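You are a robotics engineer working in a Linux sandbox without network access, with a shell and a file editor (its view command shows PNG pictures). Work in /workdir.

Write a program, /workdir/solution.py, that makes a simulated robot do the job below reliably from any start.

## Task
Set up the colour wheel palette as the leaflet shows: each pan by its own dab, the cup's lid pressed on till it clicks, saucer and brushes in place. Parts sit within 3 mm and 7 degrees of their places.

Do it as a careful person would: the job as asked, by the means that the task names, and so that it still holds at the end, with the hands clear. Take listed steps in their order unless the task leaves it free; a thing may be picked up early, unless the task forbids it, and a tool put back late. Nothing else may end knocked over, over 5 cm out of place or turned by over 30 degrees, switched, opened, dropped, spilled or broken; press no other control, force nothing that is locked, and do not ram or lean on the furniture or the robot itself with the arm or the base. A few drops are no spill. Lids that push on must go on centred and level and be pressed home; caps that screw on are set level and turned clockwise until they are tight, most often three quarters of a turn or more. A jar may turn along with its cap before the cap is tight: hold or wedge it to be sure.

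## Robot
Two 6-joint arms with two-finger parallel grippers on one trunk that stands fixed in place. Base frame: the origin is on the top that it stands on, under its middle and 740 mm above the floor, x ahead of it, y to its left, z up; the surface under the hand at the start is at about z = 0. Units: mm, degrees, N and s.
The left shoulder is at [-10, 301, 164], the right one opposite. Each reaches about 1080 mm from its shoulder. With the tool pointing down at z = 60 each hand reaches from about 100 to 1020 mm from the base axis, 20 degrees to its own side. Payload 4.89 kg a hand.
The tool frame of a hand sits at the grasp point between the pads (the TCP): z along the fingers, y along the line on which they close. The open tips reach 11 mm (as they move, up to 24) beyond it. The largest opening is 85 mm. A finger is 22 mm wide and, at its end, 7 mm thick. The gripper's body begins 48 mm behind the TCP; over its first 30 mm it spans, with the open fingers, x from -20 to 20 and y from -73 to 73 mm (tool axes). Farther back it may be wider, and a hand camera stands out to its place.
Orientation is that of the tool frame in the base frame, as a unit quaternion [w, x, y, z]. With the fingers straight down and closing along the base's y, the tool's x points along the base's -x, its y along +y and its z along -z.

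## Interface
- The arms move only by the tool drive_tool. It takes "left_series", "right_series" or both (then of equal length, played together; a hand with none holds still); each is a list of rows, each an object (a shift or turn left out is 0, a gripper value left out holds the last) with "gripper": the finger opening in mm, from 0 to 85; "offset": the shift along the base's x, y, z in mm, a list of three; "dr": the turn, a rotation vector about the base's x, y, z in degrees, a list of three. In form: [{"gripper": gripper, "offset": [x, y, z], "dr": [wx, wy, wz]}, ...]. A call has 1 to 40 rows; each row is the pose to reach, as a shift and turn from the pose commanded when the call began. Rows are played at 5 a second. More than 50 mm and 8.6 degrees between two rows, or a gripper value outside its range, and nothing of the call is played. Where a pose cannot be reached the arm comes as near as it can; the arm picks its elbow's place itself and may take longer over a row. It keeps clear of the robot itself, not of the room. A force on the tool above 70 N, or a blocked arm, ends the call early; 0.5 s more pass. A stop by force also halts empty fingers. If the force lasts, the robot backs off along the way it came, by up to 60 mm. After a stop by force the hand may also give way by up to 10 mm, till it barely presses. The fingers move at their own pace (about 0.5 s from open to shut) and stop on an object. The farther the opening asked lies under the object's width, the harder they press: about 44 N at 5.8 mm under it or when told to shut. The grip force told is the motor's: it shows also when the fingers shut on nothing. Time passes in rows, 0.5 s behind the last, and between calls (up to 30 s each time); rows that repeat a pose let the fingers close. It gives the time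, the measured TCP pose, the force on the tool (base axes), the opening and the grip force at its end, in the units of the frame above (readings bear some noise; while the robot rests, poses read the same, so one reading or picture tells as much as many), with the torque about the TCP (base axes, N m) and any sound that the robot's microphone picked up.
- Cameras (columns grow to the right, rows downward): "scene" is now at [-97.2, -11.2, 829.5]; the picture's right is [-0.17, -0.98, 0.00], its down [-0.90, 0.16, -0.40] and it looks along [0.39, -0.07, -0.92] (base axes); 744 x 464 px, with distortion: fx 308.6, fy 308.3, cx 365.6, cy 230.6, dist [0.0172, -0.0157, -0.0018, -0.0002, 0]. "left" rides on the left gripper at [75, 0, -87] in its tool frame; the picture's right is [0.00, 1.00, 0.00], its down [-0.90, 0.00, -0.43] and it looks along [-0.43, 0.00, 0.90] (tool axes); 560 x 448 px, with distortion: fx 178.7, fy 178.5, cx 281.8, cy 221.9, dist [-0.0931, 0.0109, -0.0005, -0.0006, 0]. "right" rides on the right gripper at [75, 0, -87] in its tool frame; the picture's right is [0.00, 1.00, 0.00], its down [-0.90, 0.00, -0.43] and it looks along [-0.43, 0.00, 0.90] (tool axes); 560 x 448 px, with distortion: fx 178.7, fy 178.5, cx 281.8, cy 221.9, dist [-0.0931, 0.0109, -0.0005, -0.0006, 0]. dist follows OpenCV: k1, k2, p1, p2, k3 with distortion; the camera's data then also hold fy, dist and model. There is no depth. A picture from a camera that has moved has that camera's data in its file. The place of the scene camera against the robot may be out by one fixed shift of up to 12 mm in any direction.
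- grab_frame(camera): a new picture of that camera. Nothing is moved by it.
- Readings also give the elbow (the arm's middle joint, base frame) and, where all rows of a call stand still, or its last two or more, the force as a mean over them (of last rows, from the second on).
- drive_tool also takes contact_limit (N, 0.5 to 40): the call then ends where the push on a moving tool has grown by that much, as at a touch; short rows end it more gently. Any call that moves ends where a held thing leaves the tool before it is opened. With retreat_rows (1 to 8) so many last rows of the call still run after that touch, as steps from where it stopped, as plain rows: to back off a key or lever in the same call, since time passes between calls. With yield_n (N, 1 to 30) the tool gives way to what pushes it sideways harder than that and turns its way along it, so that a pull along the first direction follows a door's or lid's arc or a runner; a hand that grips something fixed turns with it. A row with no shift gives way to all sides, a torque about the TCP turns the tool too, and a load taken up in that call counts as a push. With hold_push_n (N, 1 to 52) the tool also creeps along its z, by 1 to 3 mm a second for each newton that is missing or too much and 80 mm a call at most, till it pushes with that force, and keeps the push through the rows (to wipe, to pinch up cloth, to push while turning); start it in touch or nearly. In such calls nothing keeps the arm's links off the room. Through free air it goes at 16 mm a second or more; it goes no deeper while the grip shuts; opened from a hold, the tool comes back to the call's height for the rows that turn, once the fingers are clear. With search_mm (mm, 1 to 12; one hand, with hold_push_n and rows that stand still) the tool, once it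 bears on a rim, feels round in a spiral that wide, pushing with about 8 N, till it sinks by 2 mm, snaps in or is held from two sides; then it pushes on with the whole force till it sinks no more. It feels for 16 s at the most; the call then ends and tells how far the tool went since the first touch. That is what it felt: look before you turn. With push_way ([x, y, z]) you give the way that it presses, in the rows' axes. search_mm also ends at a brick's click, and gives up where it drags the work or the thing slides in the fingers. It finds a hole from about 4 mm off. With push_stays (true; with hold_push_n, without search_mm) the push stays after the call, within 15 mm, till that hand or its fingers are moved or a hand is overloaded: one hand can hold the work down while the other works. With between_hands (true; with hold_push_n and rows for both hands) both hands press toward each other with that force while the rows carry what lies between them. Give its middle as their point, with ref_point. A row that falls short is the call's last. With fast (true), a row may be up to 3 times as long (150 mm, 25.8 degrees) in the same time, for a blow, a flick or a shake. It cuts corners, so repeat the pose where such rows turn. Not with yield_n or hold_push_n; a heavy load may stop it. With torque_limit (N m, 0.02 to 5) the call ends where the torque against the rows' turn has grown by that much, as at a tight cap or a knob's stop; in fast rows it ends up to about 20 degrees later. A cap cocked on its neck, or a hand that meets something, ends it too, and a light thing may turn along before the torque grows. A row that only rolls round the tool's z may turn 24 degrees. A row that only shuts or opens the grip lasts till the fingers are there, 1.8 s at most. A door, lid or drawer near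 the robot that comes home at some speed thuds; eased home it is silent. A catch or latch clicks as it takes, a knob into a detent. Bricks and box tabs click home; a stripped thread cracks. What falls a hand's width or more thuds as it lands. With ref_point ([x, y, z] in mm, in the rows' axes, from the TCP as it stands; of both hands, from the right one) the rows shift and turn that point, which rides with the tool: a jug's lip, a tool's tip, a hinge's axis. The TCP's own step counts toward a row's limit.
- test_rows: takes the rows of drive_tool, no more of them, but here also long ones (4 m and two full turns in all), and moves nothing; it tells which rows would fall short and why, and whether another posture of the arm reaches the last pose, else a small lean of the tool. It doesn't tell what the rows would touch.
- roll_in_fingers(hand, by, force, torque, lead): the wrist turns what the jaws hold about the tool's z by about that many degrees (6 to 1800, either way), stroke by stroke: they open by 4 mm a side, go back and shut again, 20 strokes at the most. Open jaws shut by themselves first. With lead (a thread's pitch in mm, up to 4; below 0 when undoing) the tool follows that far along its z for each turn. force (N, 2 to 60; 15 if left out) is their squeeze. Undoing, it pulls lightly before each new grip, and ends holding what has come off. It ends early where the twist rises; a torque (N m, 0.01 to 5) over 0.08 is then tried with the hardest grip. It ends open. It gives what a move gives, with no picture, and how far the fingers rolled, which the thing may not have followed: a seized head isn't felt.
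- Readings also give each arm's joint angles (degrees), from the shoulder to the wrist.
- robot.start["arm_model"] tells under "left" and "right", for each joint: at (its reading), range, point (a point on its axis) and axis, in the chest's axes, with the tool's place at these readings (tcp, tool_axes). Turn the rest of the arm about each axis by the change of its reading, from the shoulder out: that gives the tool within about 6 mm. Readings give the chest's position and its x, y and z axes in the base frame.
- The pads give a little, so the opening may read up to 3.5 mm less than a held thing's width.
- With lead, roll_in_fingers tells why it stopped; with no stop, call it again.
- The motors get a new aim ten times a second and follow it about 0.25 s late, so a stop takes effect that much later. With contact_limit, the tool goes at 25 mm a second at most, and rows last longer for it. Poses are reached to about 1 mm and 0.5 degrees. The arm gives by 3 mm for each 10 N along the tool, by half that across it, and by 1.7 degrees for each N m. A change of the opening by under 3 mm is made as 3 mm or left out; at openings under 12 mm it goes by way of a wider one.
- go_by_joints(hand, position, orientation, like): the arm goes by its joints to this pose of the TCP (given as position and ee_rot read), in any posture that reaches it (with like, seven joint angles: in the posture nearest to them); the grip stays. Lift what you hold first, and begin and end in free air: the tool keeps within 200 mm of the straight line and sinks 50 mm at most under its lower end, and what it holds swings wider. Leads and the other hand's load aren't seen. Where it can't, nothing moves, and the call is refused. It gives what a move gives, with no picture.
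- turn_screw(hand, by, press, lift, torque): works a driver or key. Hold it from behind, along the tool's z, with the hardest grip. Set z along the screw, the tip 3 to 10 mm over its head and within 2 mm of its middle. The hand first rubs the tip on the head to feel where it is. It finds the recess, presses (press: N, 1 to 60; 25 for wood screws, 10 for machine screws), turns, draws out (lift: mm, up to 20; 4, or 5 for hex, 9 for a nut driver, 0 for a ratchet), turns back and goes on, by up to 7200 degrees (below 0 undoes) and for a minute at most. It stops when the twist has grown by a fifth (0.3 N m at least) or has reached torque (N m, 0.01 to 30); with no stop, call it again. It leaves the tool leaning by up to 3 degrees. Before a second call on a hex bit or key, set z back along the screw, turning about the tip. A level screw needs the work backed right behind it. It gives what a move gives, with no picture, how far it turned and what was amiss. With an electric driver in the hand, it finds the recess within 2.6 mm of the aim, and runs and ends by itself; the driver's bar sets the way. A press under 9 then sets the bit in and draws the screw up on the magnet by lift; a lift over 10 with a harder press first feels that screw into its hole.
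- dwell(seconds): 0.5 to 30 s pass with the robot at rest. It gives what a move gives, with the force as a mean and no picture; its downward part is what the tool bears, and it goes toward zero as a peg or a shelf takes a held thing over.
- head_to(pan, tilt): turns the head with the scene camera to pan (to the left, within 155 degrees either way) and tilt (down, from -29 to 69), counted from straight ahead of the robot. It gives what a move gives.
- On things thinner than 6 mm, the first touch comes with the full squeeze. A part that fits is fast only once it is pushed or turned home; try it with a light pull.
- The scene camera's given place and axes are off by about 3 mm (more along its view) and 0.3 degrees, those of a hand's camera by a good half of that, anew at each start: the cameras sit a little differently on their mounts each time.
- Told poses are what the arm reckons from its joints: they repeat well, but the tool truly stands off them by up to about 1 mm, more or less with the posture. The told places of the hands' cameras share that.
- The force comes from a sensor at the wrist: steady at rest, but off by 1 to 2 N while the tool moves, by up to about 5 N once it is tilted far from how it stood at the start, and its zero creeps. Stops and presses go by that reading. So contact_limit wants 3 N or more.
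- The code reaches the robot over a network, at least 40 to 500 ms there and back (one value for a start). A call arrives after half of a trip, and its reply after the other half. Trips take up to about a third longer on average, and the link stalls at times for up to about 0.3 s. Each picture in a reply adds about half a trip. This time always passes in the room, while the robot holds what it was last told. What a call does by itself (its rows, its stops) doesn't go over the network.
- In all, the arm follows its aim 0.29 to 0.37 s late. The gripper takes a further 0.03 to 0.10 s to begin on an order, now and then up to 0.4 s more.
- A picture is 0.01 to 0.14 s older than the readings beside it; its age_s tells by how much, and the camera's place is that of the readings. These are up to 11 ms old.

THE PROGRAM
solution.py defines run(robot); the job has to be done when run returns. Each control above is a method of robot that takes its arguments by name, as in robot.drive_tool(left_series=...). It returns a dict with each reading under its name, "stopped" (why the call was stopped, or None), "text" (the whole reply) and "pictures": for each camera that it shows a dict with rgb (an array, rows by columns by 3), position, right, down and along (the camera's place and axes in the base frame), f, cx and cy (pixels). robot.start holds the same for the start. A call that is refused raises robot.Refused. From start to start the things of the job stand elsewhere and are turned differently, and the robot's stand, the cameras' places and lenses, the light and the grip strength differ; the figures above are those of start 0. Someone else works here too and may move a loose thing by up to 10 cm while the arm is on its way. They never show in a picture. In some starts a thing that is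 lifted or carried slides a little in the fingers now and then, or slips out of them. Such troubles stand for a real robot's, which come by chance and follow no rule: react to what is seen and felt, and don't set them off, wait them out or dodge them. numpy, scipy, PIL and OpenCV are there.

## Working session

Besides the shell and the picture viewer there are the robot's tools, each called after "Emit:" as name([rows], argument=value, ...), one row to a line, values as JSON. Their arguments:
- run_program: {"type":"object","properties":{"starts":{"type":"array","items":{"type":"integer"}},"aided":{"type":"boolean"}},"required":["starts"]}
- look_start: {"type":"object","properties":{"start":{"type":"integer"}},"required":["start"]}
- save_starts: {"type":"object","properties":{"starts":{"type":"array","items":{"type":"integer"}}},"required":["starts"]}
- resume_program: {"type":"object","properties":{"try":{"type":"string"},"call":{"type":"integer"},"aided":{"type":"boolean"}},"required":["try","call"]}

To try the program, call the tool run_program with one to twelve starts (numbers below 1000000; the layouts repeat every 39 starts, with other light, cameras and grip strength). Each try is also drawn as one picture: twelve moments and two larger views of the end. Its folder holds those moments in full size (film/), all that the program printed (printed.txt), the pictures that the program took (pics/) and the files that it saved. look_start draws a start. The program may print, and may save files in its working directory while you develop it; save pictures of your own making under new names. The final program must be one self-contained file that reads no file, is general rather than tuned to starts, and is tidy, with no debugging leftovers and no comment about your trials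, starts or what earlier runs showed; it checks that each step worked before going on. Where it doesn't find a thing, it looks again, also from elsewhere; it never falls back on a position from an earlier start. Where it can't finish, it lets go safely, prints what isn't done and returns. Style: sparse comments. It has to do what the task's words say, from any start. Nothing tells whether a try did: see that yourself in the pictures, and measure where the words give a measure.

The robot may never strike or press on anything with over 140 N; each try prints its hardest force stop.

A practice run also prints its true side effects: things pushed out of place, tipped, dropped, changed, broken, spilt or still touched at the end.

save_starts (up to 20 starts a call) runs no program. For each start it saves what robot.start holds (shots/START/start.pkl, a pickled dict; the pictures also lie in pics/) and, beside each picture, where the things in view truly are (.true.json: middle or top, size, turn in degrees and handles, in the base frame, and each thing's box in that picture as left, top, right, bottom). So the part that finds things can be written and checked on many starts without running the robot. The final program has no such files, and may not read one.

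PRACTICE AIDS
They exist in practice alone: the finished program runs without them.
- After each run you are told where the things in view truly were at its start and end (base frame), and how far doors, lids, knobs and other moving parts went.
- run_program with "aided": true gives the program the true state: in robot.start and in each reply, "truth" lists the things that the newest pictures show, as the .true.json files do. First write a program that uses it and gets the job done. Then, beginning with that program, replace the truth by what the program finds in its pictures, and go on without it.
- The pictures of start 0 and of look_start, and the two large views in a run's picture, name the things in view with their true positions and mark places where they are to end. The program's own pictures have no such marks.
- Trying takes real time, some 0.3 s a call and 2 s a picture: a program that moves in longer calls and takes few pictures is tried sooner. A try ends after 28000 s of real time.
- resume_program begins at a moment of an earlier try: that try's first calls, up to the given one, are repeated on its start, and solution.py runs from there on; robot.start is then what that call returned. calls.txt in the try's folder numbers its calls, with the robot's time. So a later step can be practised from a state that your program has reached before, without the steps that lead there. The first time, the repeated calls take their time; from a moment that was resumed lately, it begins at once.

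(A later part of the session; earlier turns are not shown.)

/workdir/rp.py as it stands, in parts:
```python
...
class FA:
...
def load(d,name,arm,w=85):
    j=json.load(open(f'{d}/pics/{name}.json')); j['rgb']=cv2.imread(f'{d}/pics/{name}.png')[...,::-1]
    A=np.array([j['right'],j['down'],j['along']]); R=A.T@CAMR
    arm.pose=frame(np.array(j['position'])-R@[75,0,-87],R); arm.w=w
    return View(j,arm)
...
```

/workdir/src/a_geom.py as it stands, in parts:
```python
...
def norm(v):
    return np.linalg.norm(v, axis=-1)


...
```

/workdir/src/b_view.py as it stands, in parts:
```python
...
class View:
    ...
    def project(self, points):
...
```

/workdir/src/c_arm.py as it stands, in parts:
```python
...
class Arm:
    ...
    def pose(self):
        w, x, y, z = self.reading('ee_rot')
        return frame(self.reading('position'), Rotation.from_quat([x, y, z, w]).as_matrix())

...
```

```bash
cd /workdir && sed -n 1,340p src/d_job.py
```

```text
# ---------------------------------------------------------------- the job

def back(T, distance):
    return T @ frame(-distance * UP)


class Region:
    """A patch of the table, or the palette's deck, with the views that show it."""

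    def __init__(self, views, middle, half, deck):
        self.views, self.middle, self.half, self.deck = views, middle, half, deck
        self.ground = PALETTE_TOP - 3 if deck else MAT - 2

    def area(self, step):
        return [middle + np.arange(-half, half, step) for middle, half in zip(self.middle, self.half)]


class Job:
    def __init__(self, robot):
        self.robot, self.state = robot, robot.start
        self.arms = [Arm(self, 'left', 1), Arm(self, 'right', -1)]
        self.parts = leaflet_parts(self.on_deck)
        self.cup, self.lid = (next(part for part in self.parts if part.name == name) for name in ('cup', 'lid'))
        self.palette, self.middle_y, self.surveys, self.clicked = None, 0., 0, False
        self.holders = []

    def listen(self, reply):
        if self.cup.done and re.search('heard:.*(snap|click)', reply['text']):
            self.clicked = True

    # ------------------------------------------------------------ the room

    def furniture_distance(self, p):
        """Distance to the leaflet behind the palette, the back wall, the side panel and the table."""
        x, y, z = p[..., 0], p[..., 1] - self.middle_y, p[..., 2]
        leaflet = np.max([(440 + .55 * z - x) * .87, z - 285, abs(y) - 310], 0)
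        return np.min([leaflet, 700 - x, np.max([545 - y, z - 240, 190 - x], 0), z], 0)

    def deck(self):
        return [block(apply(self.palette, (x, 0, 0)), PALETTE_TOP, radius)
                for x, radius in ((0, 110), (-136, 31), (95, 45))]

    def blocks(self, skip=None, deck=True):
        found = [block(apply(self.palette, (123.6, y, 0)), SOCKET_TOP, 13) for y in (-33.1, 33.1)]
        if not self.surveys:
            found += [block((300, self.middle_y + y), 150, 0, (170, 150)) for y in (-330, 330)]
        for part in self.parts:
            if part is not skip and part.pose is not None and all(part is not arm.held for arm in self.arms):
                found += part.blocks()
                if part.lost and isinstance(part, Brush):
                    found.append(block(self.seat(part)[:3, 3], 150, 10))
        return found + self.holders + self.deck() * deck

    def on_deck(self, p):
        return block_distance(p * [1, 1, 0], self.deck()) < 0

    def sunk(self, part, T):
        """How deep the part would reach into the table or the palette at that pose."""
        return (WELL_FLOOR if self.on_deck(part.middle(T)) else 0) - 1 - part.lowest(T)

    def grounded(self, part, T):
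        return shifted(T, max(self.sunk(part, T), 0) * UP)

    def plausible(self, part, T):
        return self.sunk(part, T) < 5 and not part.doubted(T)

    def seat(self, part):
        return self.palette @ part.seat

    def rise(self):
        """Lifts hands that start low, perhaps behind the leaflet, straight up."""
        for arm in self.arms:
            if arm.pose[2, 3] < 335 and arm.line(shifted(arm.pose, (340 - arm.pose[2, 3]) * UP), 30):
                raise Trouble('the hand cannot rise')

    def park(self, arm):
        goal = tool_pose([370, self.middle_y + arm.side * 400, 220, 90 * arm.side, 0, 0])
        if arm.off(goal)[0] > 5:
            arm.travel(goal, None if arm.held else 85.)

    # ------------------------------------------------------------ finding things

    def place_palette(self, views, start, reaches=(7, 4, 2, 1)):
        x, backing = fit_palette(views, start, reaches)
        if len(backing) > 50 and backing.mean() > .42:
            self.palette = flat_pose(x)
            return True
        return False

    def palette_coords(self):
        return np.r_[self.palette[:2, 3], heading(self.palette[:3, 0])]

    def find_palette(self):
        pictures = self.robot.start['pictures']
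        views = [View(pictures['scene'])] + [View(pictures[arm.name], arm) for arm in self.arms]
        for pan, tilt in ((0, 66), (20, 60), (-20, 60), (None, None)):
            score, x = max((spot_palette(view) for view in views), key=lambda found: found[0])
            if score > .5:
                self.palette, self.middle_y = flat_pose(x), x[1]
                return
            if pan is not None:
                self.state = self.robot.head_to(pan=pan, tilt=tilt)
                views = [View(self.robot.grab_frame(camera='scene')['pictures']['scene'])]
        raise Trouble('the palette is not in sight')

    def track_palette(self, arm, view):
        """Updates the palette's pose from the view; returns False if that took a look from elsewhere."""
        if self.place_palette([view], self.palette_coords()):
            return True
        for variant in range(3):
            score, x = spot_palette(view)
            if score > .5 and self.place_palette([view], x):
                return variant == 0
            arm.travel(shifted(self.lookout(arm, variant), 60 * UP))
            view = arm.look()
        raise Trouble('the palette is not in sight')

    def lookout(self, arm, variant=0):
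        x, y, yaw = ((375, 250, 0), (400, 330, -25), (350, 160, 30), (400, 480, 60))[variant]
        return tool_pose([x, self.middle_y + arm.side * y, 220, yaw * arm.side, 0, 0])

    def circle_palette(self, arm):
        """Views of the palette from three sides, as far as the arm gets there."""
        views = []
        tall = self.surveys and any((part.done or part.lost) and isinstance(part, Brush) for part in self.parts)
        for yaw in arm.side * np.array([60, -30, -120]):
            place = self.palette[:3, 3] + yawed(yaw)[:, 0] * 60 + UP * (205 if tall else 125)
            try:
                arm.travel(tool_pose([*place, yaw, 0, 0]), 85.)
                views.append(arm.look())
            except NoWay:
                continue
        return views

    def calibrate(self, arm):
        """Learns from the palette where the hand's camera really sits and what its colour cast is."""
        views = self.circle_palette(arm)
        if len(views) > 1:
            x, backing = fit_palette(views, self.palette_coords(), (7, 4, 2, 1, 1), arm)
            if backing.mean() > .42 and norm(x[4:]) < 7:
                arm.camera_shift, self.palette = x[4:], flat_pose(x)
            arm.white = white_balance(views, self.palette)

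    def overlook(self, arm, variant, with_deck):
        """Looks at the arm's side of the table, and perhaps the palette's deck; leaves the arm parked."""
        self.park(arm.other)
        arm.travel(self.lookout(arm, variant), 85.)
        views, regions, outer = [arm.look()], [], variant == 3
        if not outer:
            self.track_palette(arm, views[0])
        if not self.surveys:
            self.middle_y = self.palette[1, 3]
            self.calibrate(arm)
        elif with_deck:
            regions.append(Region(self.circle_palette(arm), self.palette[:2, 3], (175, 175), True))
        self.park(arm)
        middle = (315, self.middle_y + arm.side * (600 if outer else 260))
        return [r for r in regions if r.views] + [Region(views + [arm.look()], middle, (255, 300), False)]

    def survey(self, arms, variant=0):
        """Looks over those arms' sides for the lost parts and for the loose ones believed to be there."""
        regions = [region for arm in arms for region in self.overlook(arm, variant, arm is arms[0])]
        self.surveys += 1
        wanted = [part for part in self.parts
                  if not part.done and (part.lost or (variant == 0 and self.arms_for(part)[0] in arms))]
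        for part in wanted:
            part.lost = True
        for part in wanted:
            if not isinstance(part, Pan):
                self.find_by_colour(part, regions)
        self.find_pans([part for part in wanted if isinstance(part, Pan)], regions)
        for part in wanted:
            if part.lost:
                self.find_fallen(part, regions)
            if not part.lost:
                part.pose = self.grounded(part, part.pose)

    def candidates(self, regions, spot, count):
        """The best places from spot in each region at which a lost part could be, as (score, pose, views)."""
        known = STAND + [b for part in self.parts if not part.lost for b in part.blocks()]
        for region in regions:
            found = []
            for score, T in sorted(spot(region.views, region.area, region.ground), key=lambda f: -f[0]):
                p = apply(T, 8 * UP) * [1, 1, 0]
                inside = block_distance(p, self.deck())
                if (block_distance(p, known) > 4 and self.furniture_distance(p + 10 * UP - [25, 0, 0]) > 5
                        and (inside < 12 if region.deck else inside > -6)):
                    found.append((score, T, region.views))
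            yield from found[:count]

    def find_by_colour(self, part, regions):
        for score, T, views in sorted(self.candidates(regions, part.spot, 6), key=lambda f: -f[0]):
            if score > .55:
                T, backing = part.measure(views, T)
                if np.nanmax(np.r_[backing, 0]) > .35 and part.coloured(views, T) > .45 and self.plausible(part, T):
                    return part.found(T, views)

    def find_pans(self, pans, regions):
        def spot(views, area, ground):
            tops = spot_rectangles(views, *area(1.25), ground + 17, (16, 10))
            return [(score, shifted(T, -17 * UP)) for score, T in tops]

        if not pans:
            return
        found, costs = [], []
        for score, start, views in self.candidates(regions, spot, 14):
            T, backing = pans[0].measure(views, start)
            middle, looks = pans[0].middle(T), pans[0].looks(views, T)
            doubt = (5 * max(1.4 - score - np.nan_to_num(backing).max(), 0)
                     + max(abs(middle[2] - start[2, 3] - 8) - 6, 0) / 2)
            new = all(norm(middle - pans[0].middle(other)) > 14 for other, _ in found)
            if new and pans[0].upright(T):
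                found.append((T, views))
                costs.append([pan.unlike(looks, T) + doubt if self.plausible(pan, T) else 9 for pan in pans])
        costs = np.vstack(costs + [np.full((len(pans), len(pans)), 4.)])
        for k, n in zip(*linear_sum_assignment(costs)):
            if k < len(found):
                pans[n].found(*found[k])

    def find_fallen(self, part, regions):
        best = 1.3
        for score, T, views in self.candidates(regions, part.spot_fallen, 4):
            T, backing = part.measure(views, T)
            rating = score / 2 + mean_backing(backing) + part.coloured(views, T) / 2
            if rating > best and part.coloured(views, T) > .5 and self.plausible(part, T):
                best = rating
                part.found(T, views)

    def arms_for(self, part):
        """Both arms, the one on the part's side first."""
        left = part.pose is None or part.pose[1, 3] > self.middle_y
        return self.arms if left else self.arms[::-1]

    def search(self, part):
        for variant in range(4):
            self.survey(self.arms_for(part)[:1] if variant == 0 else self.arms, variant)
            if part.lost and variant == 0 and isinstance(part, Brush):
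                before = part.pose
                self.inspect(part)
                part.pose = before if part.lost else part.pose
            if not part.lost:
                return
            part.misses = part.misses[:len(part.misses) * (variant == 0)]
        raise NoWay('not found')

    def look_across(self, arm, part, *tools):
        """A view of the part from another side than those from which the camera sees it at these tool poses."""
        middle = part.middle(part.pose)
        yaw, top = arm.coords(tools[-1])[3], middle[2] + part.rest(part.pose)[1][2] / 2
        turn, ahead, aside, up = (a.ravel() for a in np.meshgrid(
            range(-120, 121, 30), (-20, 30, 80), (-60, 0, 60), (65, 115)))
        turned = yawed(yaw + turn)
        poses = frame(middle * [1, 1, 0] + (turned @ np.c_[ahead, aside, top + up][..., None])[..., 0], turned @ DOWN)
        rays = (poses @ CAMERA)[:, :3] - middle
        apart = np.min([angle_between(rays, (tool @ CAMERA)[:3] - middle) for tool in tools], 0)
        slant = angle_between(rays, UP)
        cost = (np.maximum(45 - apart, 0) / 8 + abs(turn) / 90 + norm(rays) / 60
                + np.maximum(slant - 30, 0) / 8 + np.maximum(part.least_slant - slant, 0))
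        room = arm.clearance(poses, self.blocks(), max(arm.width, 40))
        for k in [k for k in np.argsort(cost) if room[k] > 12][:4]:
            try:
                arm.travel(poses[k], max(arm.width, 40))
                return [arm.look()]
            except NoWay:
                continue
        return []

    def observe(self, part, views):
        """Measures the part again; the newest view must show it about where it was believed to be."""
        T, backing = part.measure(views, part.pose)
        colour = max(part.coloured(views[-1:], T), part.coloured(part.views + views, T) * (backing[-1] > .42))
        if not (backing[-1] > .33 and colour > .5 and self.sunk(part, T) < 6):
            part.missed()
            raise Trouble('it is not where it was')
        part.pose = self.grounded(part, T)

    def look_closely(self, part):
        """Measures the part again from two sides, close by."""
        arm, views = self.arms_for(part)[0], []
        self.park(arm.other)
        for _ in range(2):
            views += self.look_across(arm, part, arm.pose)
        if views:
            self.observe(part, views if len(views) > 1 else part.views + views)
            part.found(part.pose, views)

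    # ------------------------------------------------------------ choosing a grip

    def seat_poses(self, arm, part, grip, width):
        """The tool poses that put the held part in its place, as (room, pose)."""
        poses = self.seat(part) @ frame(R=yawed(np.array(part.seat_turns, float))) @ grip
        blocks = self.blocks(part, deck=False)
        room = np.min([arm.clearance(T, blocks, width + 5, np.zeros((0, 4)))
                       for T in (poses, shifted(poses, (part.depth + 25) * UP))], 0)
        return list(zip(room, poses))

    def options(self, arm, part, level, direct):
        """The best few (grip, width, opening) for that arm; direct ones can also set the part in its place."""
        cost, grips, widths, openings, exact = part.grips(level)
        tools, blocks = part.pose @ grips, self.blocks(part, deck=False)
        room, lowest = np.zeros((2, len(tools)))
        for opening in np.unique(openings):
            k = openings == opening
            room[k] = np.min([arm.clearance(back(tools[k], d), blocks, opening) for d in (0, part.above)], 0)
            tips = cuboid((-11, 11), (-opening / 2 - 3, opening / 2 + 3), [fingertip(widths[k][0] - 2)])
            lowest[k] = (tools[k, 2, :3] @ tips.T).min(1) + tools[k, 2, 3]
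        floor = PALETTE_TOP if self.on_deck(part.pose[:3, 3]) else 0 if part.tilt(part.pose) < 5 else MAT - 1
        turn = norm(rotvec(tools[:, :3, :3] @ arm.pose[:3, :3].T))
        cost = cost + np.maximum(7 - room, 0) / 1.5 + turn / 70 + 1.2 * (lowest < MAT + .5)
        for grip in part.tried_grips:
            cost += 2.5 * ((abs(grips[:, :3, 1] @ grip[:3, 1]) > .99) & (norm((grips - grip)[:, :3, 3]) < 4))
        possible = (room > (1.5 if level else 3.5)) & (lowest > floor + .5) & (exact | (not direct))
        found = []
        for k in [k for k in np.argsort(cost) if possible[k]][:150]:
            seat_room = max(r for r, _ in self.seat_poses(arm, part, grips[k], widths[k])) if direct else 7
            if seat_room > 1.5:
                found.append((cost[k] + max(7 - seat_room, 0) / 1.5, k))
                if len(found) == 8:
                    break
        return [(grips[k], widths[k], openings[k]) for _, k in sorted(found)[:3]]

    def grip_choices(self, part):
        """Yields (arm, grip, width, opening, direct), the most promising first."""
        near, far = self.arms_for(part)
        for arm, level, direct in ((near, 0, True), (near, 1, True), (near, 2, False), (near, 1, False),
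                                   (far, 0, True), (far, 1, True), (near, 3, False), (far, 2, False)):
            self.park(arm.other)
            for option in self.options(arm, part, level, direct):
                yield (arm, *option, direct)
        part.lost = True
        raise NoWay('no grip can be reached')

    def reach_for(self, part):
        """Brings an open hand to just above the part."""
        for arm, grip, width, opening, direct in self.grip_choices(part):
            goal = part.pose @ grip
            try:
                arm.travel(back(goal, part.above), opening)
```

```bash
cd /workdir && sed -n 340,660p src/d_job.py; cat rp.py; cat endm.py; cat story.py
```

```text
                arm.travel(back(goal, part.above), opening)
            except NoWay:
                continue
            if arm.reaches(np.array([back(goal, d) for d in np.linspace(part.above, 0, 4)])):
                return arm, grip, width, direct

    # ------------------------------------------------------------ handling

    def pick(self, part):
        """Takes the part up; returns the arm, and whether the grip will do to set the part in its place."""
        try:
            arm, grip, *_ = next(self.grip_choices(part))
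        except NoWay:
            self.look_closely(part)
            arm, grip, *_ = next(self.grip_choices(part))
        views = self.look_across(arm, part, back(part.pose @ grip, part.above))
        if views:
            self.observe(part, part.views + views)
        for _ in range(4):
            arm, grip, width, direct = self.reach_for(part)
            views.append(arm.look())
            self.observe(part, views if len(views) > 1 else part.views + views)
            shift, turn = arm.off(back(part.pose @ grip, part.above))
            if shift < 4 and turn < 6:
                break
        else:
            part.lost = True
            raise Trouble('the looks at it do not agree')
        part.views, goal = views, part.pose @ grip
        part.tried_grips.append(grip)
        arm.settle(back(goal, part.above - 4))
        arm.line(goal, 6, contact_limit=6)
        if arm.off(goal)[0] > 4.5:
            raise Trouble('the fingers met something')
        arm.fingers(width - part.squeeze)
        if not width - part.squeeze + .7 < arm.reading('opening') < width + 3:
            opening = arm.reading('opening')
            part.missed()
            arm.fingers(max(opening, width) + 10)
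            raise Trouble(f'the grip missed ({opening} mm)')
        grip = inverse(part.pose) @ arm.pose
        if isinstance(part, Brush):
            self.holders += part.holder()
        arm.take(part, grip)
        if arm.line(shifted(arm.pose, (part.depth + 22) * UP), 12):
            raise Trouble('stopped while lifting')
        arm.check_hold()
        return arm, direct

    def carry_over(self, arm, part):
        """Brings the part over its place and returns the turn about its axis with which it is to go in."""
        seats = self.seat_poses(arm, part, arm.grip, arm.width)
        costs = [max(7 - room, 0) / 1.5 + abs(arm.coords(T)[3] - arm.coords(arm.pose)[3]) / 90 for room, T in seats]
        for k in [k for k in np.argsort(costs) if seats[k][0] > 1][:5]:
            try:
                arm.travel(shifted(seats[k][1], (part.depth + 22) * UP))
            except NoWay:
                continue
            if arm.reaches(np.array([shifted(seats[k][1], d * UP) for d in (20, 10, 0)])):
                return frame(R=yawed(part.seat_turns[k]))
        raise NoWay('its place cannot be reached with this grip')

    def measure_in_hand(self, arm, view):
        """Corrects the grip by where the picture shows the held part."""
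        part, tool = arm.held, view.tool
        start = tool @ inverse(arm.grip)
        play, swivel, reaches = [4, .5, .7], [.5, 2, .5], NARROW
        if isinstance(part, Brush):
            if angle_between(start[:3, 2], -tool[:3, 2]) < 24:
                return
            play, swivel, reaches = [.3, .3, .3], [.5, 8, .5], (10, *WIDE)

        def prior(T):
            shift = (part.middle(T) - part.middle(start)) @ tool[:3, :3]
            return np.r_[shift / play, rotvec(T[:3, :3] @ start[:3, :3].T) @ tool[:3, :3] / swivel]

        T, backing = part.fit([view], start, reaches, prior)
        if len(backing[0]) > 8 and backing[0].mean() > .45:
            arm.take(part, inverse(T) @ tool)

    def insert(self, arm, part):
        turn = self.carry_over(arm, part)
        view = arm.look()
        if not self.track_palette(arm, view):
            turn = self.carry_over(arm, part)
        for spiral in (4, 8):
            arm.check_hold()
            self.measure_in_hand(arm, view)
            goal = self.seat(part) @ turn @ arm.grip
            arm.settle(shifted(goal, (part.depth + 6) * UP))
            if self.lower(arm, part, goal, spiral):
                return
            arm.line(shifted(goal, (part.depth + 22) * UP))
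            view = arm.look()
            self.place_palette([view], self.palette_coords())
        raise Trouble('it does not go in')

    def lower(self, arm, part, goal, spiral):
        """Lowers the held part by touch; where it bears on a rim, feels round for the way in."""
        def is_in(slack):
            return arm.pose[2, 3] < goal[2, 3] + part.depth * slack or (part is self.lid and self.clicked)

        for force in part.pushes:
            arm.line(shifted(arm.pose, (goal[2, 3] - 4 - arm.pose[2, 3]) * UP), 1.5, contact_limit=force)
            arm.check_hold()
            if is_in(.55 if part is self.lid else .3):
                return True
        arm.drive([{'offset': [0, 0, 0]}] * 2, hold_push_n=8, search_mm=spiral, push_way=[0, 0, -1])
        return is_in(.55)

    def withdraw(self, arm, part):
        """Opens the fingers and backs away from the part."""
        arm.let_go(arm.width + 7)
        arm.line(back(arm.pose, part.above + 4), 12, contact_limit=15)

    def press_lid(self, arm):
        """Presses on the lid with both fingertips, unless they feel it sitting cocked on the rim."""
        width = 32.
        top = apply(self.seat(self.lid), UP * (self.lid.size[2] + fingertip(width)))
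        goal = tool_pose([*top, arm.coords(arm.pose)[3], 0, 0])
        arm.line(shifted(goal, 16 * UP))
        arm.fingers(width)
        arm.line(shifted(goal, -4 * UP), 1.5, contact_limit=4)
        touch = arm.pose
        presses = ((18, 34), (24, 40)) if touch[2, 3] < goal[2, 3] + 5 else ()
        for depth, force in presses:
            arm.line(shifted(touch, -depth * UP), 1., contact_limit=force)
            arm.line(shifted(touch, 2 * UP))
            if self.clicked:
                break
        arm.line(shifted(goal, 20 * UP))
        arm.fingers(65)

    def set_aside(self, arm):
        """Puts the held part down on free table, as nearly upright as the hand can."""
        part, blocks = arm.held, self.blocks()
        yaw, lean = (a.ravel() for a in np.meshgrid(range(-180, 180, 30), range(-70, 71, 5)))
        lying = frame(R=yawed(yaw) @ rotation(np.outer(lean, [0, 1, 0])) @ DOWN) @ inverse(arm.grip)
        cost = np.array([part.awkward(T) for T in lying]) + abs(lean) / 20
        lying[:, :3, 3] = [-part.middle(T) * [1, 1, 0] - part.lowest(T) * UP + T[:3, 3] for T in lying]
        spots = [np.array([x, self.middle_y + arm.side * y, 0]) for x in (490, 540) for y in (390, 440)]
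        for spot in sorted(spots, key=lambda p: -min(block_distance(p, blocks), 70))[:3]:
            tools = shifted(lying, spot) @ arm.grip
            room = arm.clearance(shifted(tools, 7 * UP), blocks, arm.width + 7, np.zeros((0, 4)))
            total = cost + np.maximum(14 - room, 0) / 4 + norm(rotvec(tools[:, :3, :3] @ arm.pose[:3, :3].T)) / 90
            for k in [k for k in np.argsort(total) if room[k] > 3.5][:4]:
                try:
                    arm.travel(shifted(tools[k], 22 * UP))
                except NoWay:
                    continue
                arm.line(shifted(tools[k], -4 * UP), 1.5, contact_limit=4)
                self.withdraw(arm, part)
                part.pose = part.levelled(part.pose)
                part.pose = shifted(part.pose, (spot[2] - part.lowest(part.pose)) * UP)
                return
        raise Trouble('there is nowhere to put it down')

    def at_seat(self, part, view):
        """A quick check: does this one view agree closely with the part being in its place?"""
        seat = self.seat(part)
        T, backing = part.fit([view], seat, NARROW, lambda T: np.r_[T[2, 3] - seat[2, 3], T[:2, 2] * 50] * 3)
        return (len(backing[0]) > 8 and backing[0].mean() > .5 and norm((T - seat)[:2, 3]) < part.play / 2
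                and part.twist(T, seat) < 4 and part.coloured([view], T) > .5)

    def examine(self, part, views):
        """Measures the part near its place from several sides, and notes whether it is in it."""
        seat = self.seat(part)
        T, backing = part.measure(views, seat)
        x, y, z = part.middle(T) - part.middle(seat)
        part.lost = not (np.nanmax(np.r_[backing, 0]) > .33 and part.coloured(views, T) > .5 and z > -5)
        on_rim = part.tilt(T) > 11 or z + part.tilt(T) / 5 > part.play + .3
        part.done = (not part.lost and not on_rim and norm([x, y, max(z, z / -2)]) < part.play
                     and part.twist(T, seat) < 7)
        part.pose, part.views = (seat if part.done or part.lost else T), list(views)

    def confirm(self, arm, part):
        """Checks from two sides, and in doubt from a third, that the part is in its place."""
        views = [arm.look()]
        for _ in range(2):
            part.pose = self.seat(part)
            views += self.look_across(arm, part, *(view.tool for view in views))
            self.place_palette(views, self.palette_coords())
            self.examine(part, views)
            if part.done:
                return

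    def inspect(self, part):
        """Brings a hand's camera close to the part's place and checks it."""
        part.pose = self.seat(part)
        for arm in self.arms_for(part):
            self.park(arm.other)
            if self.look_across(arm, part, arm.pose):
                return self.confirm(arm, part)

    def compare_pans(self, views):
        """Judges the paints in the wells against each other, and notes pans that are in another one's well."""
        pans = [part for part in self.parts if isinstance(part, Pan) and part.done]
        looks = [pan.looks(views, self.seat(pan)) for pan in pans]
        costs = np.array([[min(mismatch(seen, pan.paint, .27), 5) ** 2 for pan in pans] for seen in looks], ndmin=2)
        for well, k in zip(*linear_sum_assignment(costs - 2 * np.eye(len(pans)))):
            if well != k:
                pans[k].found(self.seat(pans[well]), views)
                pans[k].done = False

    def review(self):
        """Looks all placed parts over once more."""
        arm = min(self.arms, key=lambda arm: norm((arm.pose - self.palette)[:2, 3]))
        self.park(arm.other)
        views = self.circle_palette(arm)
        if views:
            self.track_palette(arm, views[-1])
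            self.place_palette(views, self.palette_coords())
            self.compare_pans(views)
        for part in self.parts:
            covered = part is self.cup and self.clicked
            if part.done and not covered and not any(self.at_seat(part, view) for view in views):
                self.inspect(part)

    def in_the_way(self, part):
        """Loose parts that lie where this one is to go."""
        points = apply(self.seat(part), part.balls[:, :3])
        return [other for other in self.parts if not (other is part or other.lost or other.done)
                and block_distance(points, other.blocks()).min() < 0]

    def place(self, part):
        """One try at bringing the part to its place, or a step nearer to it."""
        if part.lost:
            self.search(part)
        if part is not self.lid and norm(part.middle(part.pose) - part.middle(self.seat(part))) < 5:
            self.inspect(part)
        if part.done or part.lost:
            return
        for other in self.in_the_way(part):
            self.set_aside(self.pick(other)[0])
        arm, direct = self.pick(part)
        if not direct:
            return self.set_aside(arm)
        self.insert(arm, part)
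        self.withdraw(arm, part)
        if part is self.lid:
            self.press_lid(arm)
        self.confirm(arm, part)
        if part is self.lid and not self.clicked:
            part.done = False
            raise Trouble('it did not click')

    def put_down(self, arm):
        try:
            self.set_aside(arm)
        except Trouble:
            if arm.held:
                height = arm.held.lowest(arm.pose @ inverse(arm.grip))
                arm.line(shifted(arm.pose, -(height + 3) * UP), 6, contact_limit=5)
                self.withdraw(arm, arm.held)

    def recover(self):
        """After a failed step: puts down what is held and gets the fingers clear."""
        for arm in self.arms:
            try:
                if arm.holds():
                    self.put_down(arm)
                elif arm.held:
                    arm.held.lost = True
                    arm.let_go(arm.width + 7)
                if arm.pose[2, 3] < 110:
                    arm.line(back(arm.pose, 40), contact_limit=15)
            except Trouble as trouble:
                print(f'{arm.name} hand: {trouble}')

    def attempt(self, what, step, *args):
        """Runs the step; returns what went wrong in it, if anything did."""
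        try:
            step(*args)
        except (Trouble, ValueError, IndexError, cv2.error) as trouble:
            print(f'{what}: {trouble}')
            self.recover()
            return trouble

    def wants_work(self, part):
        return not part.done and (part is not self.lid or (self.cup.done and not self.clicked))

    def persist(self, part):
        """Keeps trying to place the part, unless it turns out twice that it cannot be found or reached."""
        dead_ends = 0
        for _ in range(7):
            if self.wants_work(part) and dead_ends < 2:
                dead_ends += isinstance(self.attempt(part.name, self.place, part), NoWay)

    def work(self):
        self.find_palette()
        self.rise()
        for variant in range(3):
            if not self.attempt('survey', self.survey, self.arms, variant):
                break
        for _ in range(3):
            for part in self.parts:
                self.persist(part)
            self.attempt('last look', self.review)
            if not any(self.wants_work(part) for part in self.parts):
                break
        for arm in self.arms:
            self.attempt(arm.name + ' hand', self.park, arm)


def run(robot):
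    job = Job(robot)
    job.attempt('stopped', job.work)
    undone = [part.name for part in job.parts if not part.done]
    print('Not done: ' + ', '.join(undone) if undone else 'Everything is in its place.')
import sys,json,cv2,numpy as np,glob,os
sys.path.insert(0,'/workdir')
import solution as S
from solution import *
np.set_printoptions(precision=2,suppress=True,linewidth=200)
class FA:
    def __init__(s): s.camera_shift=np.zeros(3); s.white=np.ones(3); s.w=85
    def reading(s,k): return s.w
CAMR=np.array([[0,1,0],[-.9,0,-.43],[-.43,0,.9]]); u,_,v=np.linalg.svd(CAMR); CAMR=u@v
def load(d,name,arm,w=85):
    j=json.load(open(f'{d}/pics/{name}.json')); j['rgb']=cv2.imread(f'{d}/pics/{name}.png')[...,::-1]
    A=np.array([j['right'],j['down'],j['along']]); R=A.T@CAMR
    arm.pose=frame(np.array(j['position'])-R@[75,0,-87],R); arm.w=w
    return View(j,arm)
def calib(d,names,arm):
    vs=[load(d,n,arm) for n in names]
    sc,x=max((spot_palette(v) for v in vs),key=lambda f:f[0])
    x,b=fit_palette(vs,x); x,b=fit_palette(vs,x[:3],(7,4,2,1,1),arm)
    arm.camera_shift=x[4:]; arm.white=white_balance(vs,flat_pose(x)); return flat_pose(x)
import sys,glob,cv2,numpy as np,os,json
sys.path.insert(0,'/workdir')
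import solution as S
tiles=[]
for d in sorted(glob.glob(f'runs/{sys.argv[1]}_start*')):
    fs=sorted(glob.glob(d+'/pics/*.png'),key=lambda f:int(os.path.basename(f).split('_')[0]))[::-1]
    for f in fs[:30]:
        j=json.load(open(f[:-4]+'.json'))
        if j['position'][2]>280: break
    im=cv2.imread(f)
    im=cv2.resize(im[0:300,130:430],(360,360),interpolation=cv2.INTER_CUBIC)
    cv2.putText(im,d.split('start')[1],(5,25),0,.8,(0,0,255),2); tiles.append(im)
while len(tiles)%4: tiles.append(np.zeros_like(tiles[0]))
cv2.imwrite('tmp/endm.png',np.vstack([np.hstack(tiles[i:i+4]) for i in range(0,len(tiles),4)]))
import sys,glob,os,json,cv2,numpy as np
d=sys.argv[1]; a,b=int(sys.argv[2]),int(sys.argv[3]); cols=int(sys.argv[4]) if len(sys.argv)>4 else 8
fs=sorted([os.path.basename(f)[:-4] for f in glob.glob(d+'/pics/*.png')],key=lambda f:int(f.split('_')[0]))[3:]
calls=[l.split() for l in open(d+'/calls.txt')]; g=[c for c in calls if c[3]=='grab_frame']
w=1400//cols; ims=[]
for k,(f,c) in enumerate(zip(fs,g)):
    if a<=int(c[0])<=b:
        im=cv2.resize(cv2.imread(f'{d}/pics/{f}.png')[60:330,130:430],(w,w*9//10),interpolation=cv2.INTER_AREA)
        cv2.putText(im,f'{c[0]}{f.split("_")[1][0]} p{f.split("_")[0]}',(2,14),0,.5,(0,0,255),2); ims.append(im)
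while len(ims)%cols: ims.append(ims[0]*0)
cv2.imwrite('tmp/m.png',np.vstack([np.hstack(ims[i:i+cols]) for i in range(0,len(ims),cols)]))
```

```bash
cd /workdir && python3 endm.py 041; cat runs/041_start7822/printed.txt; ls runs/041_start7822 runs/041_start7822/film; cat src/x_dev.py
```

```text
orange pan: stopped while lifting
beige pan: stopped on the way: stopped in row 5 (right hand): the held thing left the tool; the commanded pose is now the measured one
beige pan: it is not where it was
beige pan: it is not where it was
beige pan: it is not where it was
beige pan: it is not where it was
beige pan: not found
beige pan: not found
beige pan: it is not where it was
beige pan: it is not where it was
beige pan: it is not where it was
beige pan: the grip missed (29.6 mm)
beige pan: it is not where it was
beige pan: it is not where it was
beige pan: it is not where it was
beige pan: it is not where it was
beige pan: it is not where it was
beige pan: it is not where it was
beige pan: it is not where it was
beige pan: it is not where it was
beige pan: it is not where it was
beige pan: it is not where it was
Not done: beige pan
runs/041_start7822:
calls.txt
film
film.png
pics
printed.txt
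solution.py

runs/041_start7822/film:
00_0s.png
01_63s.png
02_133s.png
03_218s.png
04_352s.png
05_552s.png
06_779s.png
07_1025s.png
08_1264s.png
09_1562s.png
10_1936s.png
11_2362s.png


import pickle, time, traceback
_run = run
ONLY=[];DROP={}
def run(robot):
    LOG=[];f=open('log.txt','w');TR={};J=[]
    np.set_printoptions(precision=1,suppress=True,linewidth=200)
    TN={'cup':'water cup','lid':'splash lid','saucer':'glazed saucer'}
    def tn(p): return TN.get(p.name,p.name.replace(' pan',' paint pan'))
    def upd(r):
        t=r.get('truth') if isinstance(r,dict) else None
        if isinstance(t,dict): t=t['things']
        for u in t or []: TR[u['name']]=u
    upd(robot.start)
    def w(*a): print(f"{J[0].state['time_s']:6.1f}" if J else '',*a,file=f,flush=True)
    def err(p,T=None):
        T=p.pose if T is None else T;u=TR.get(tn(p))
        if T is None: return 'none'
        s=f"{p.middle(T)} t{angle_between(T[:3,2],UP):.0f}"
        if u: s+=f" err {p.middle(T)-u['centre']} y{0 if p.radius else wrap(heading(T[:3,0])-u['yaw'],180):.0f} truetilt {u['tilt']}"
        return s
    class R:
        Refused=robot.Refused;start=robot.start;n=0
        def __getattr__(s,k):
            def call(**kw):
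                R.n+=1;arm=next((a for a in J[0].arms if a.held),None) if J else None
                if k=='drive_tool' and arm and len(kw)==1 and DROP.get(arm.held.name) and TAG[-1].startswith('insert') and len(kw[arm.name+'_series'])>3:
                    lean,frac=DROP[arm.held.name].pop(0);key=arm.name+'_series';rows=kw[key]
                    r=robot.drive_tool(**{key:rows[:max(int(len(rows)*frac),1)]});J[0].state=r
                    if lean: robot.drive_tool(**{key:[{'offset':[0,0,4.*i],'dr':(arm.pose[:3,1]*lean*i/10).tolist()} for i in range(1,11)]})
                    robot.drive_tool(**{key:[{'gripper':arm.asked+25}]*5});r=robot.drive_tool(**{key:[{'gripper':arm.asked}]*2});r['stopped']='DROPPED'
                else: r=getattr(robot,k)(**kw)
                upd(r)
                if k=='drive_tool':
                    o={a:b for a,b in kw.items() if 'series' not in a};h='left' if 'left_series' in kw else 'right'
                    snd=[l for l in r['text'].split('\n') if 'sound' in l or 'heard' in l or 'click' in l or 'thud' in l or 'went since' in l]
                    snd+=[l[:150] for l in r['text'].split('\n') if 'short' in l]
                    if o or r['stopped'] or snd: w(f'   #{R.n}',o,'z',r[h+'_position'][2],'F',r[h+'_contact_force'],'o',r[h+'_opening'],re.sub(r'; the commanded.*|\(\w+ hand\)|stopped in|the force on the tool changed by as much as was asked','',str(r['stopped']))[:110],snd)
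                if k=='test_rows' and 'fall short' in r['text']: w('   TEST',r['text'][:160].replace('\n',' '))
                return r
            return call
    R.TR=TR;R.tn=staticmethod(tn)
    init=Job.__init__
    def i2(s,r): init(s,r);J.append(s)
    Job.__init__=i2
    look=Arm.look
    def l2(s):
        v=look(s);LOG.append(dict(view=dict(v.__dict__,arm=None,rgb=v.rgb.round().clip(0,255).astype(np.uint8)),hand=s.name,tag=TAG[-1],truth=dict(TR),n=R.n,shift=s.camera_shift,white=s.white,palette=J[0].palette,grip=s.grip if s.held else None,poses={p.name:p.pose for p in J[0].parts}));return v
    Arm.look=l2;TAG=['']
    def hook(cls,name,after):
        fn=getattr(cls,name)
        def g(s,*a,**k):
            TAG.append(name+' '+' '.join(x.name for x in a if isinstance(x,Part)))
            try: r=fn(s,*a,**k)
            except Trouble as e:
                if not hasattr(e,'seen'): w('!!',TAG[-1],e)
                e.seen=1;raise
            finally: TAG.pop()
            if after: after(s,r,*a)
            return r
        setattr(cls,name,g)
    last=[None]
    for c in (Part,Brush):
        def mk(fn):
            def m(s,*a):
                r=fn(s,*a);last[0]=r;return r
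            return m
        c.measure=mk(c.measure)
    hook(Job,'survey',lambda s,r,*a:w('survey',s.palette_coords(),[x.camera_shift for x in s.arms],'lost',[p.name for p in s.parts if p.lost],*[f'\n      {p.name} {err(p)}' for p in s.parts if not p.done and not p.lost and tn(p) in TR and norm(p.middle(p.pose)-TR[tn(p)]['centre'])>5]))
    hook(Job,'observe',lambda s,r,p,v:w('  obs',err(p),'b',(last[0][1]*100).round(),'c',round(p.coloured(v[-1:],p.pose),2)))
    hook(Job,'reach_for',lambda s,r,p:w(f'reach #{R.n}',p.name,r[0].name,r[0].coords(p.pose@r[1]),'slant',round(angle_between(r[1][:3,2],-UP)),r[2],r[3]))
    hook(Job,'pick',lambda s,r,p:w('  picked',r[0].reading('opening'),r[0].reading('finger_force'),inverse(r[0].grip)[:3,3]))
    hook(Job,'measure_in_hand',lambda s,r,arm,v:w('  in hand',inverse(arm.grip)[:3,3],err(arm.held,arm.pose@inverse(arm.grip)),'pal',s.palette_coords()))
    hook(Job,'insert',lambda s,r,arm,p:w('  home',(arm.pose@inverse(arm.grip)-s.seat(p))[:3,3]))
    lf=[None];fit=Part.fit
    def f2(s,*a): lf[0]=fit(s,*a);return lf[0]
    Part.fit=f2
    hook(Job,'at_seat',lambda s,r,p,v:w('  SEATED' if r else '  ?seat',p.name,(lf[0][0]-s.seat(p))[:3,3],round(p.twist(lf[0][0],s.seat(p))),round(np.mean(np.r_[lf[0][1][0],0]),2),round(p.coloured([v],lf[0][0]),2),err(p,s.seat(p))))
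    hook(Job,'examine',lambda s,r,p,v:w('  EXAM ok' if p.done else '  !!NOT SEATED',p.name,p.middle(last[0][0])-p.middle(s.seat(p)),err(p,last[0][0]),(last[0][1]*100).round(),round(p.coloured(v,last[0][0]),2)))
    for n in ('set_aside','calibrate','overlook','search','track_palette','look_across','confirm','press_lid','review','inspect')+(('confirm_look','circle_palette') if hasattr(Job,'confirm_look') else ()): hook(Job,n,(lambda s,r,*a:w('  aside done')) if n=='set_aside' else (lambda s,r,*a:w('  click',s.clicked)) if n=='press_lid' else (lambda s,r,*a:w(f'  {"review"} done')) if n=='review' else None)
    if DROP.get('swap'):
        sv=Job.survey
        def s2(s,*a):
            sv(s,*a)
            if s.surveys==1:
                a,b=[p for p in s.parts if p.name in DROP['swap']];a.pose,b.pose,a.views,b.views=b.pose,a.pose,b.views,a.views
        Job.survey=s2
    if ONLY:
        pl=Job.place
        def p2(s,p):
            if p.name in ONLY: return pl(s,p)
            p.done=True
        Job.place=p2
    try: _run(R())
    except Exception: w(traceback.format_exc());print(traceback.format_exc()[-600:])
    job=J[0]
    for p in job.parts:
        u=TR.get(tn(p));S=job.seat(p)
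        if p.name not in('lid','saucer') and u and (norm(p.middle(S)-u['centre'])>2.6 or u['tilt']>4 or (not p.radius and abs(wrap(heading(S[:3,0])-u['yaw'],180))>5)): w('FINAL off',p.name,err(p,S))
    w('END',R.n,time.process_time())
    pickle.dump(LOG,open('log.pkl','wb'))
```

View /workdir/tmp/endm.png

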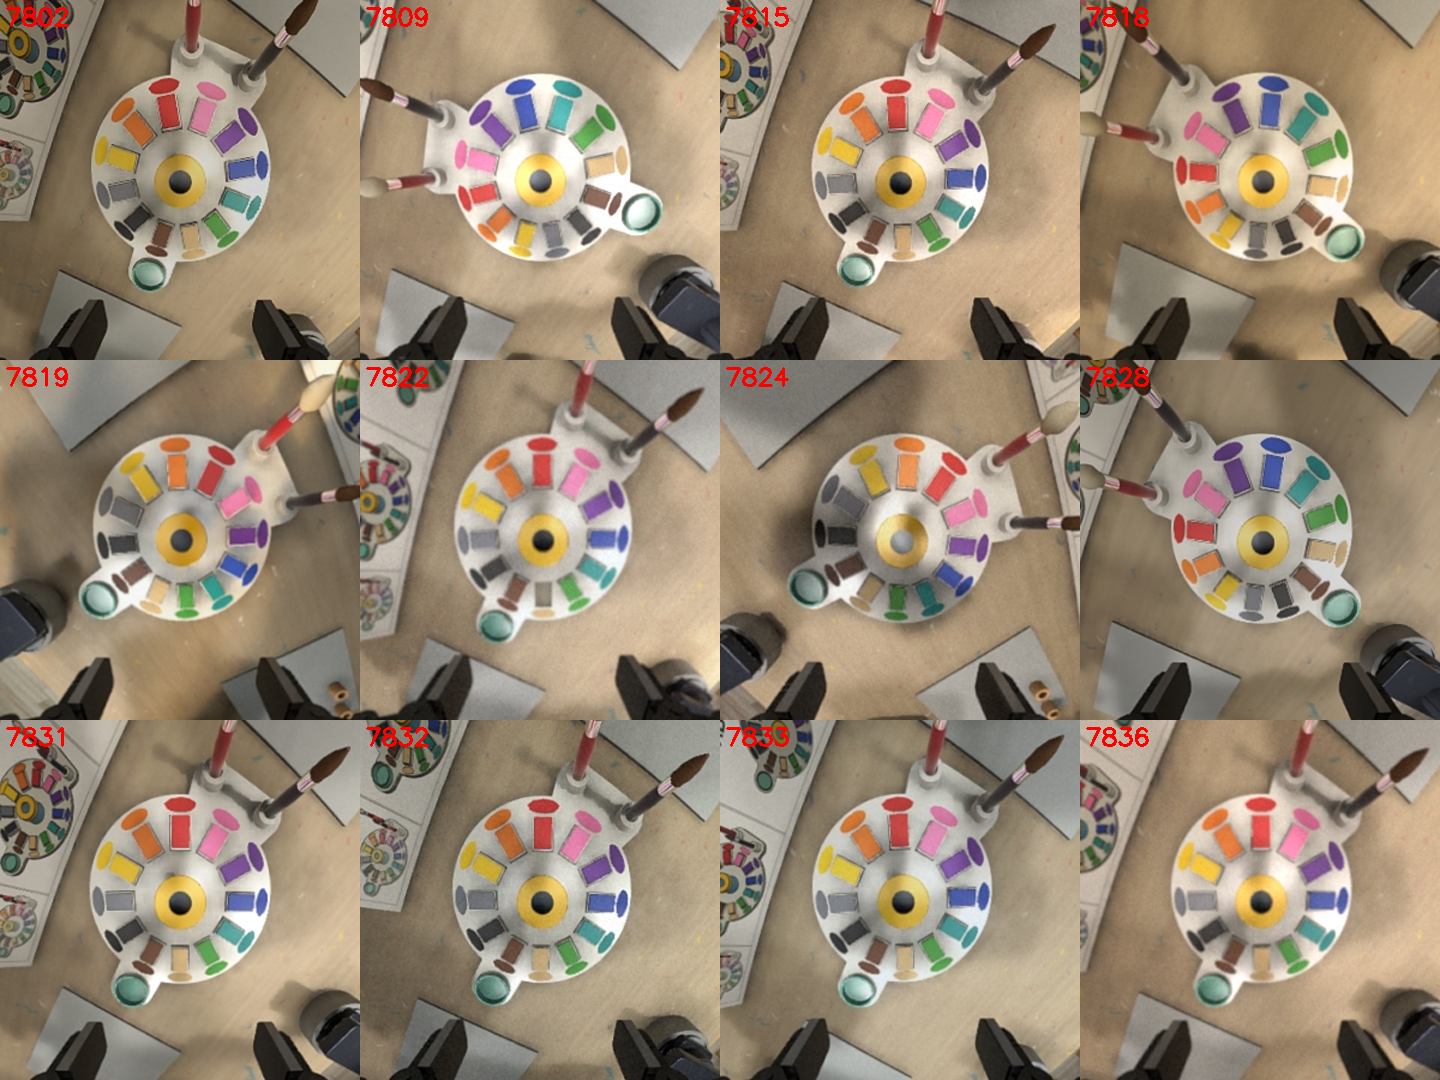

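```bash
cd /workdir && grep -n -i "force\|left the tool\|block" runs/041_start7822/calls.txt | grep -v "changed by as much" | head -20; head -5 runs/041_start7822/calls.txt; wc -l runs/041_start7822/calls.txt
```

```text
1 1.5 s drive_tool
2 3.0 s drive_tool
3 3.3 s test_rows
4 6.7 s drive_tool
5 7.0 s test_rows
1357 runs/041_start7822/calls.txt
```

```bash
cd /workdir && cat > t_end.py <<'EOF'
from rp import *
d='runs/041_start7822'
fs=sorted([os.path.basename(f)[:-4] for f in glob.glob(d+'/pics/*.png')],key=lambda f:int(f.split('_')[0]))[3:]
calls=[l.split() for l in open(d+'/calls.txt')]; g=[c for c in calls if c[3]=='grab_frame']
P=np.array([352,-533,17.]);tiles=[]
for f,c in zip(fs,g):
    a=FA();v=load(d,f,a);uv=v.project(P[None])[0]
    if 30<uv[0]<530 and 30<uv[1]<418 and norm(v.origin-P)<430 and 'right' in f and len(tiles)<48:
        x,y=uv.round().astype(int);im=cv2.imread(f'{d}/pics/{f}.png')[y-28:y+28,x-28:x+28]
        im=cv2.resize(im,(175,175),interpolation=cv2.INTER_CUBIC);cv2.putText(im,f'{c[0]} p{f.split("_")[0]}',(2,14),0,.5,(0,0,255),1);tiles.append(im)
        print(c[0],f,a.pose[:3,3].round(),round(norm(v.origin-P)))
while len(tiles)%8: tiles.append(tiles[0]*0)
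cv2.imwrite('tmp/m.png',np.vstack([np.hstack(tiles[i:i+8]) for i in range(0,len(tiles),8)]))
EOF
python3 t_end.py
```

```text
23 028_right [ 375. -342.  219.] 351
36 043_right [ 371. -492.  220.] 313
133 157_right [ 320. -343.   88.] 277
138 163_right [ 300. -279.   59.] 357
200 231_right [ 270. -378.   59.] 254
204 235_right [ 271. -382.   64.] 250
208 239_right [ 271. -381.   60.] 250
257 292_right [ 256. -581.   86.] 200
262 297_right [ 284. -500.   57.] 177
273 308_right [ 374. -342.  220.] 351
286 322_right [ 369. -492.  219.] 312
305 343_right [ 399. -422.  219.] 301
308 346_right [ 370. -492.  220.] 312
367 408_right [ 400. -422.  219.] 300
370 412_right [ 369. -492.  219.] 312
431 476_right [ 400. -422.  220.] 301
434 479_right [ 369. -492.  219.] 312
456 502_right [ 369. -492.  219.] 312
475 522_right [ 399. -572.  220.] 292
478 525_right [ 370. -492.  219.] 312
513 562_right [ 400. -422.  219.] 300
516 565_right [ 369. -492.  219.] 312
538 588_right [ 370. -492.  219.] 312
557 607_right [ 400. -572.  220.] 292
560 610_right [ 370. -492.  219.] 312
596 647_right [ 270. -369.   87.] 232
675 728_right [ 294. -428.   88.] 207
765 820_right [ 292. -396.   86.] 218
770 825_right [ 361. -323.   58.] 296
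781 837_right [ 374. -342.  279.] 401
795 851_right [ 413. -412.  211.] 314
800 856_right [ 361. -444.  183.] 265
819 875_right [ 423. -396.  211.] 363
824 880_right [ 361. -382.  184.] 337
840 897_right [ 318. -272.  213.] 409
871 929_right [ 292. -335.   92.] 285
875 933_right [ 375. -342.  219.] 351
888 946_right [ 370. -491.  220.] 313
891 949_right [ 396. -235.   96.] 399
900 958_right [ 375. -342.  219.] 350
913 971_right [ 370. -492.  219.] 312
916 974_right [ 278. -342.   93.] 323
920 979_right [ 374. -342.  219.] 350
933 992_right [ 371. -491.  219.] 312
936 995_right [ 248. -289.   93.] 377
953 1012_right [ 375. -342.  219.] 351
966 1025_right [ 370. -492.  219.] 312
985 1045_right [ 400. -422.  220.] 301
```

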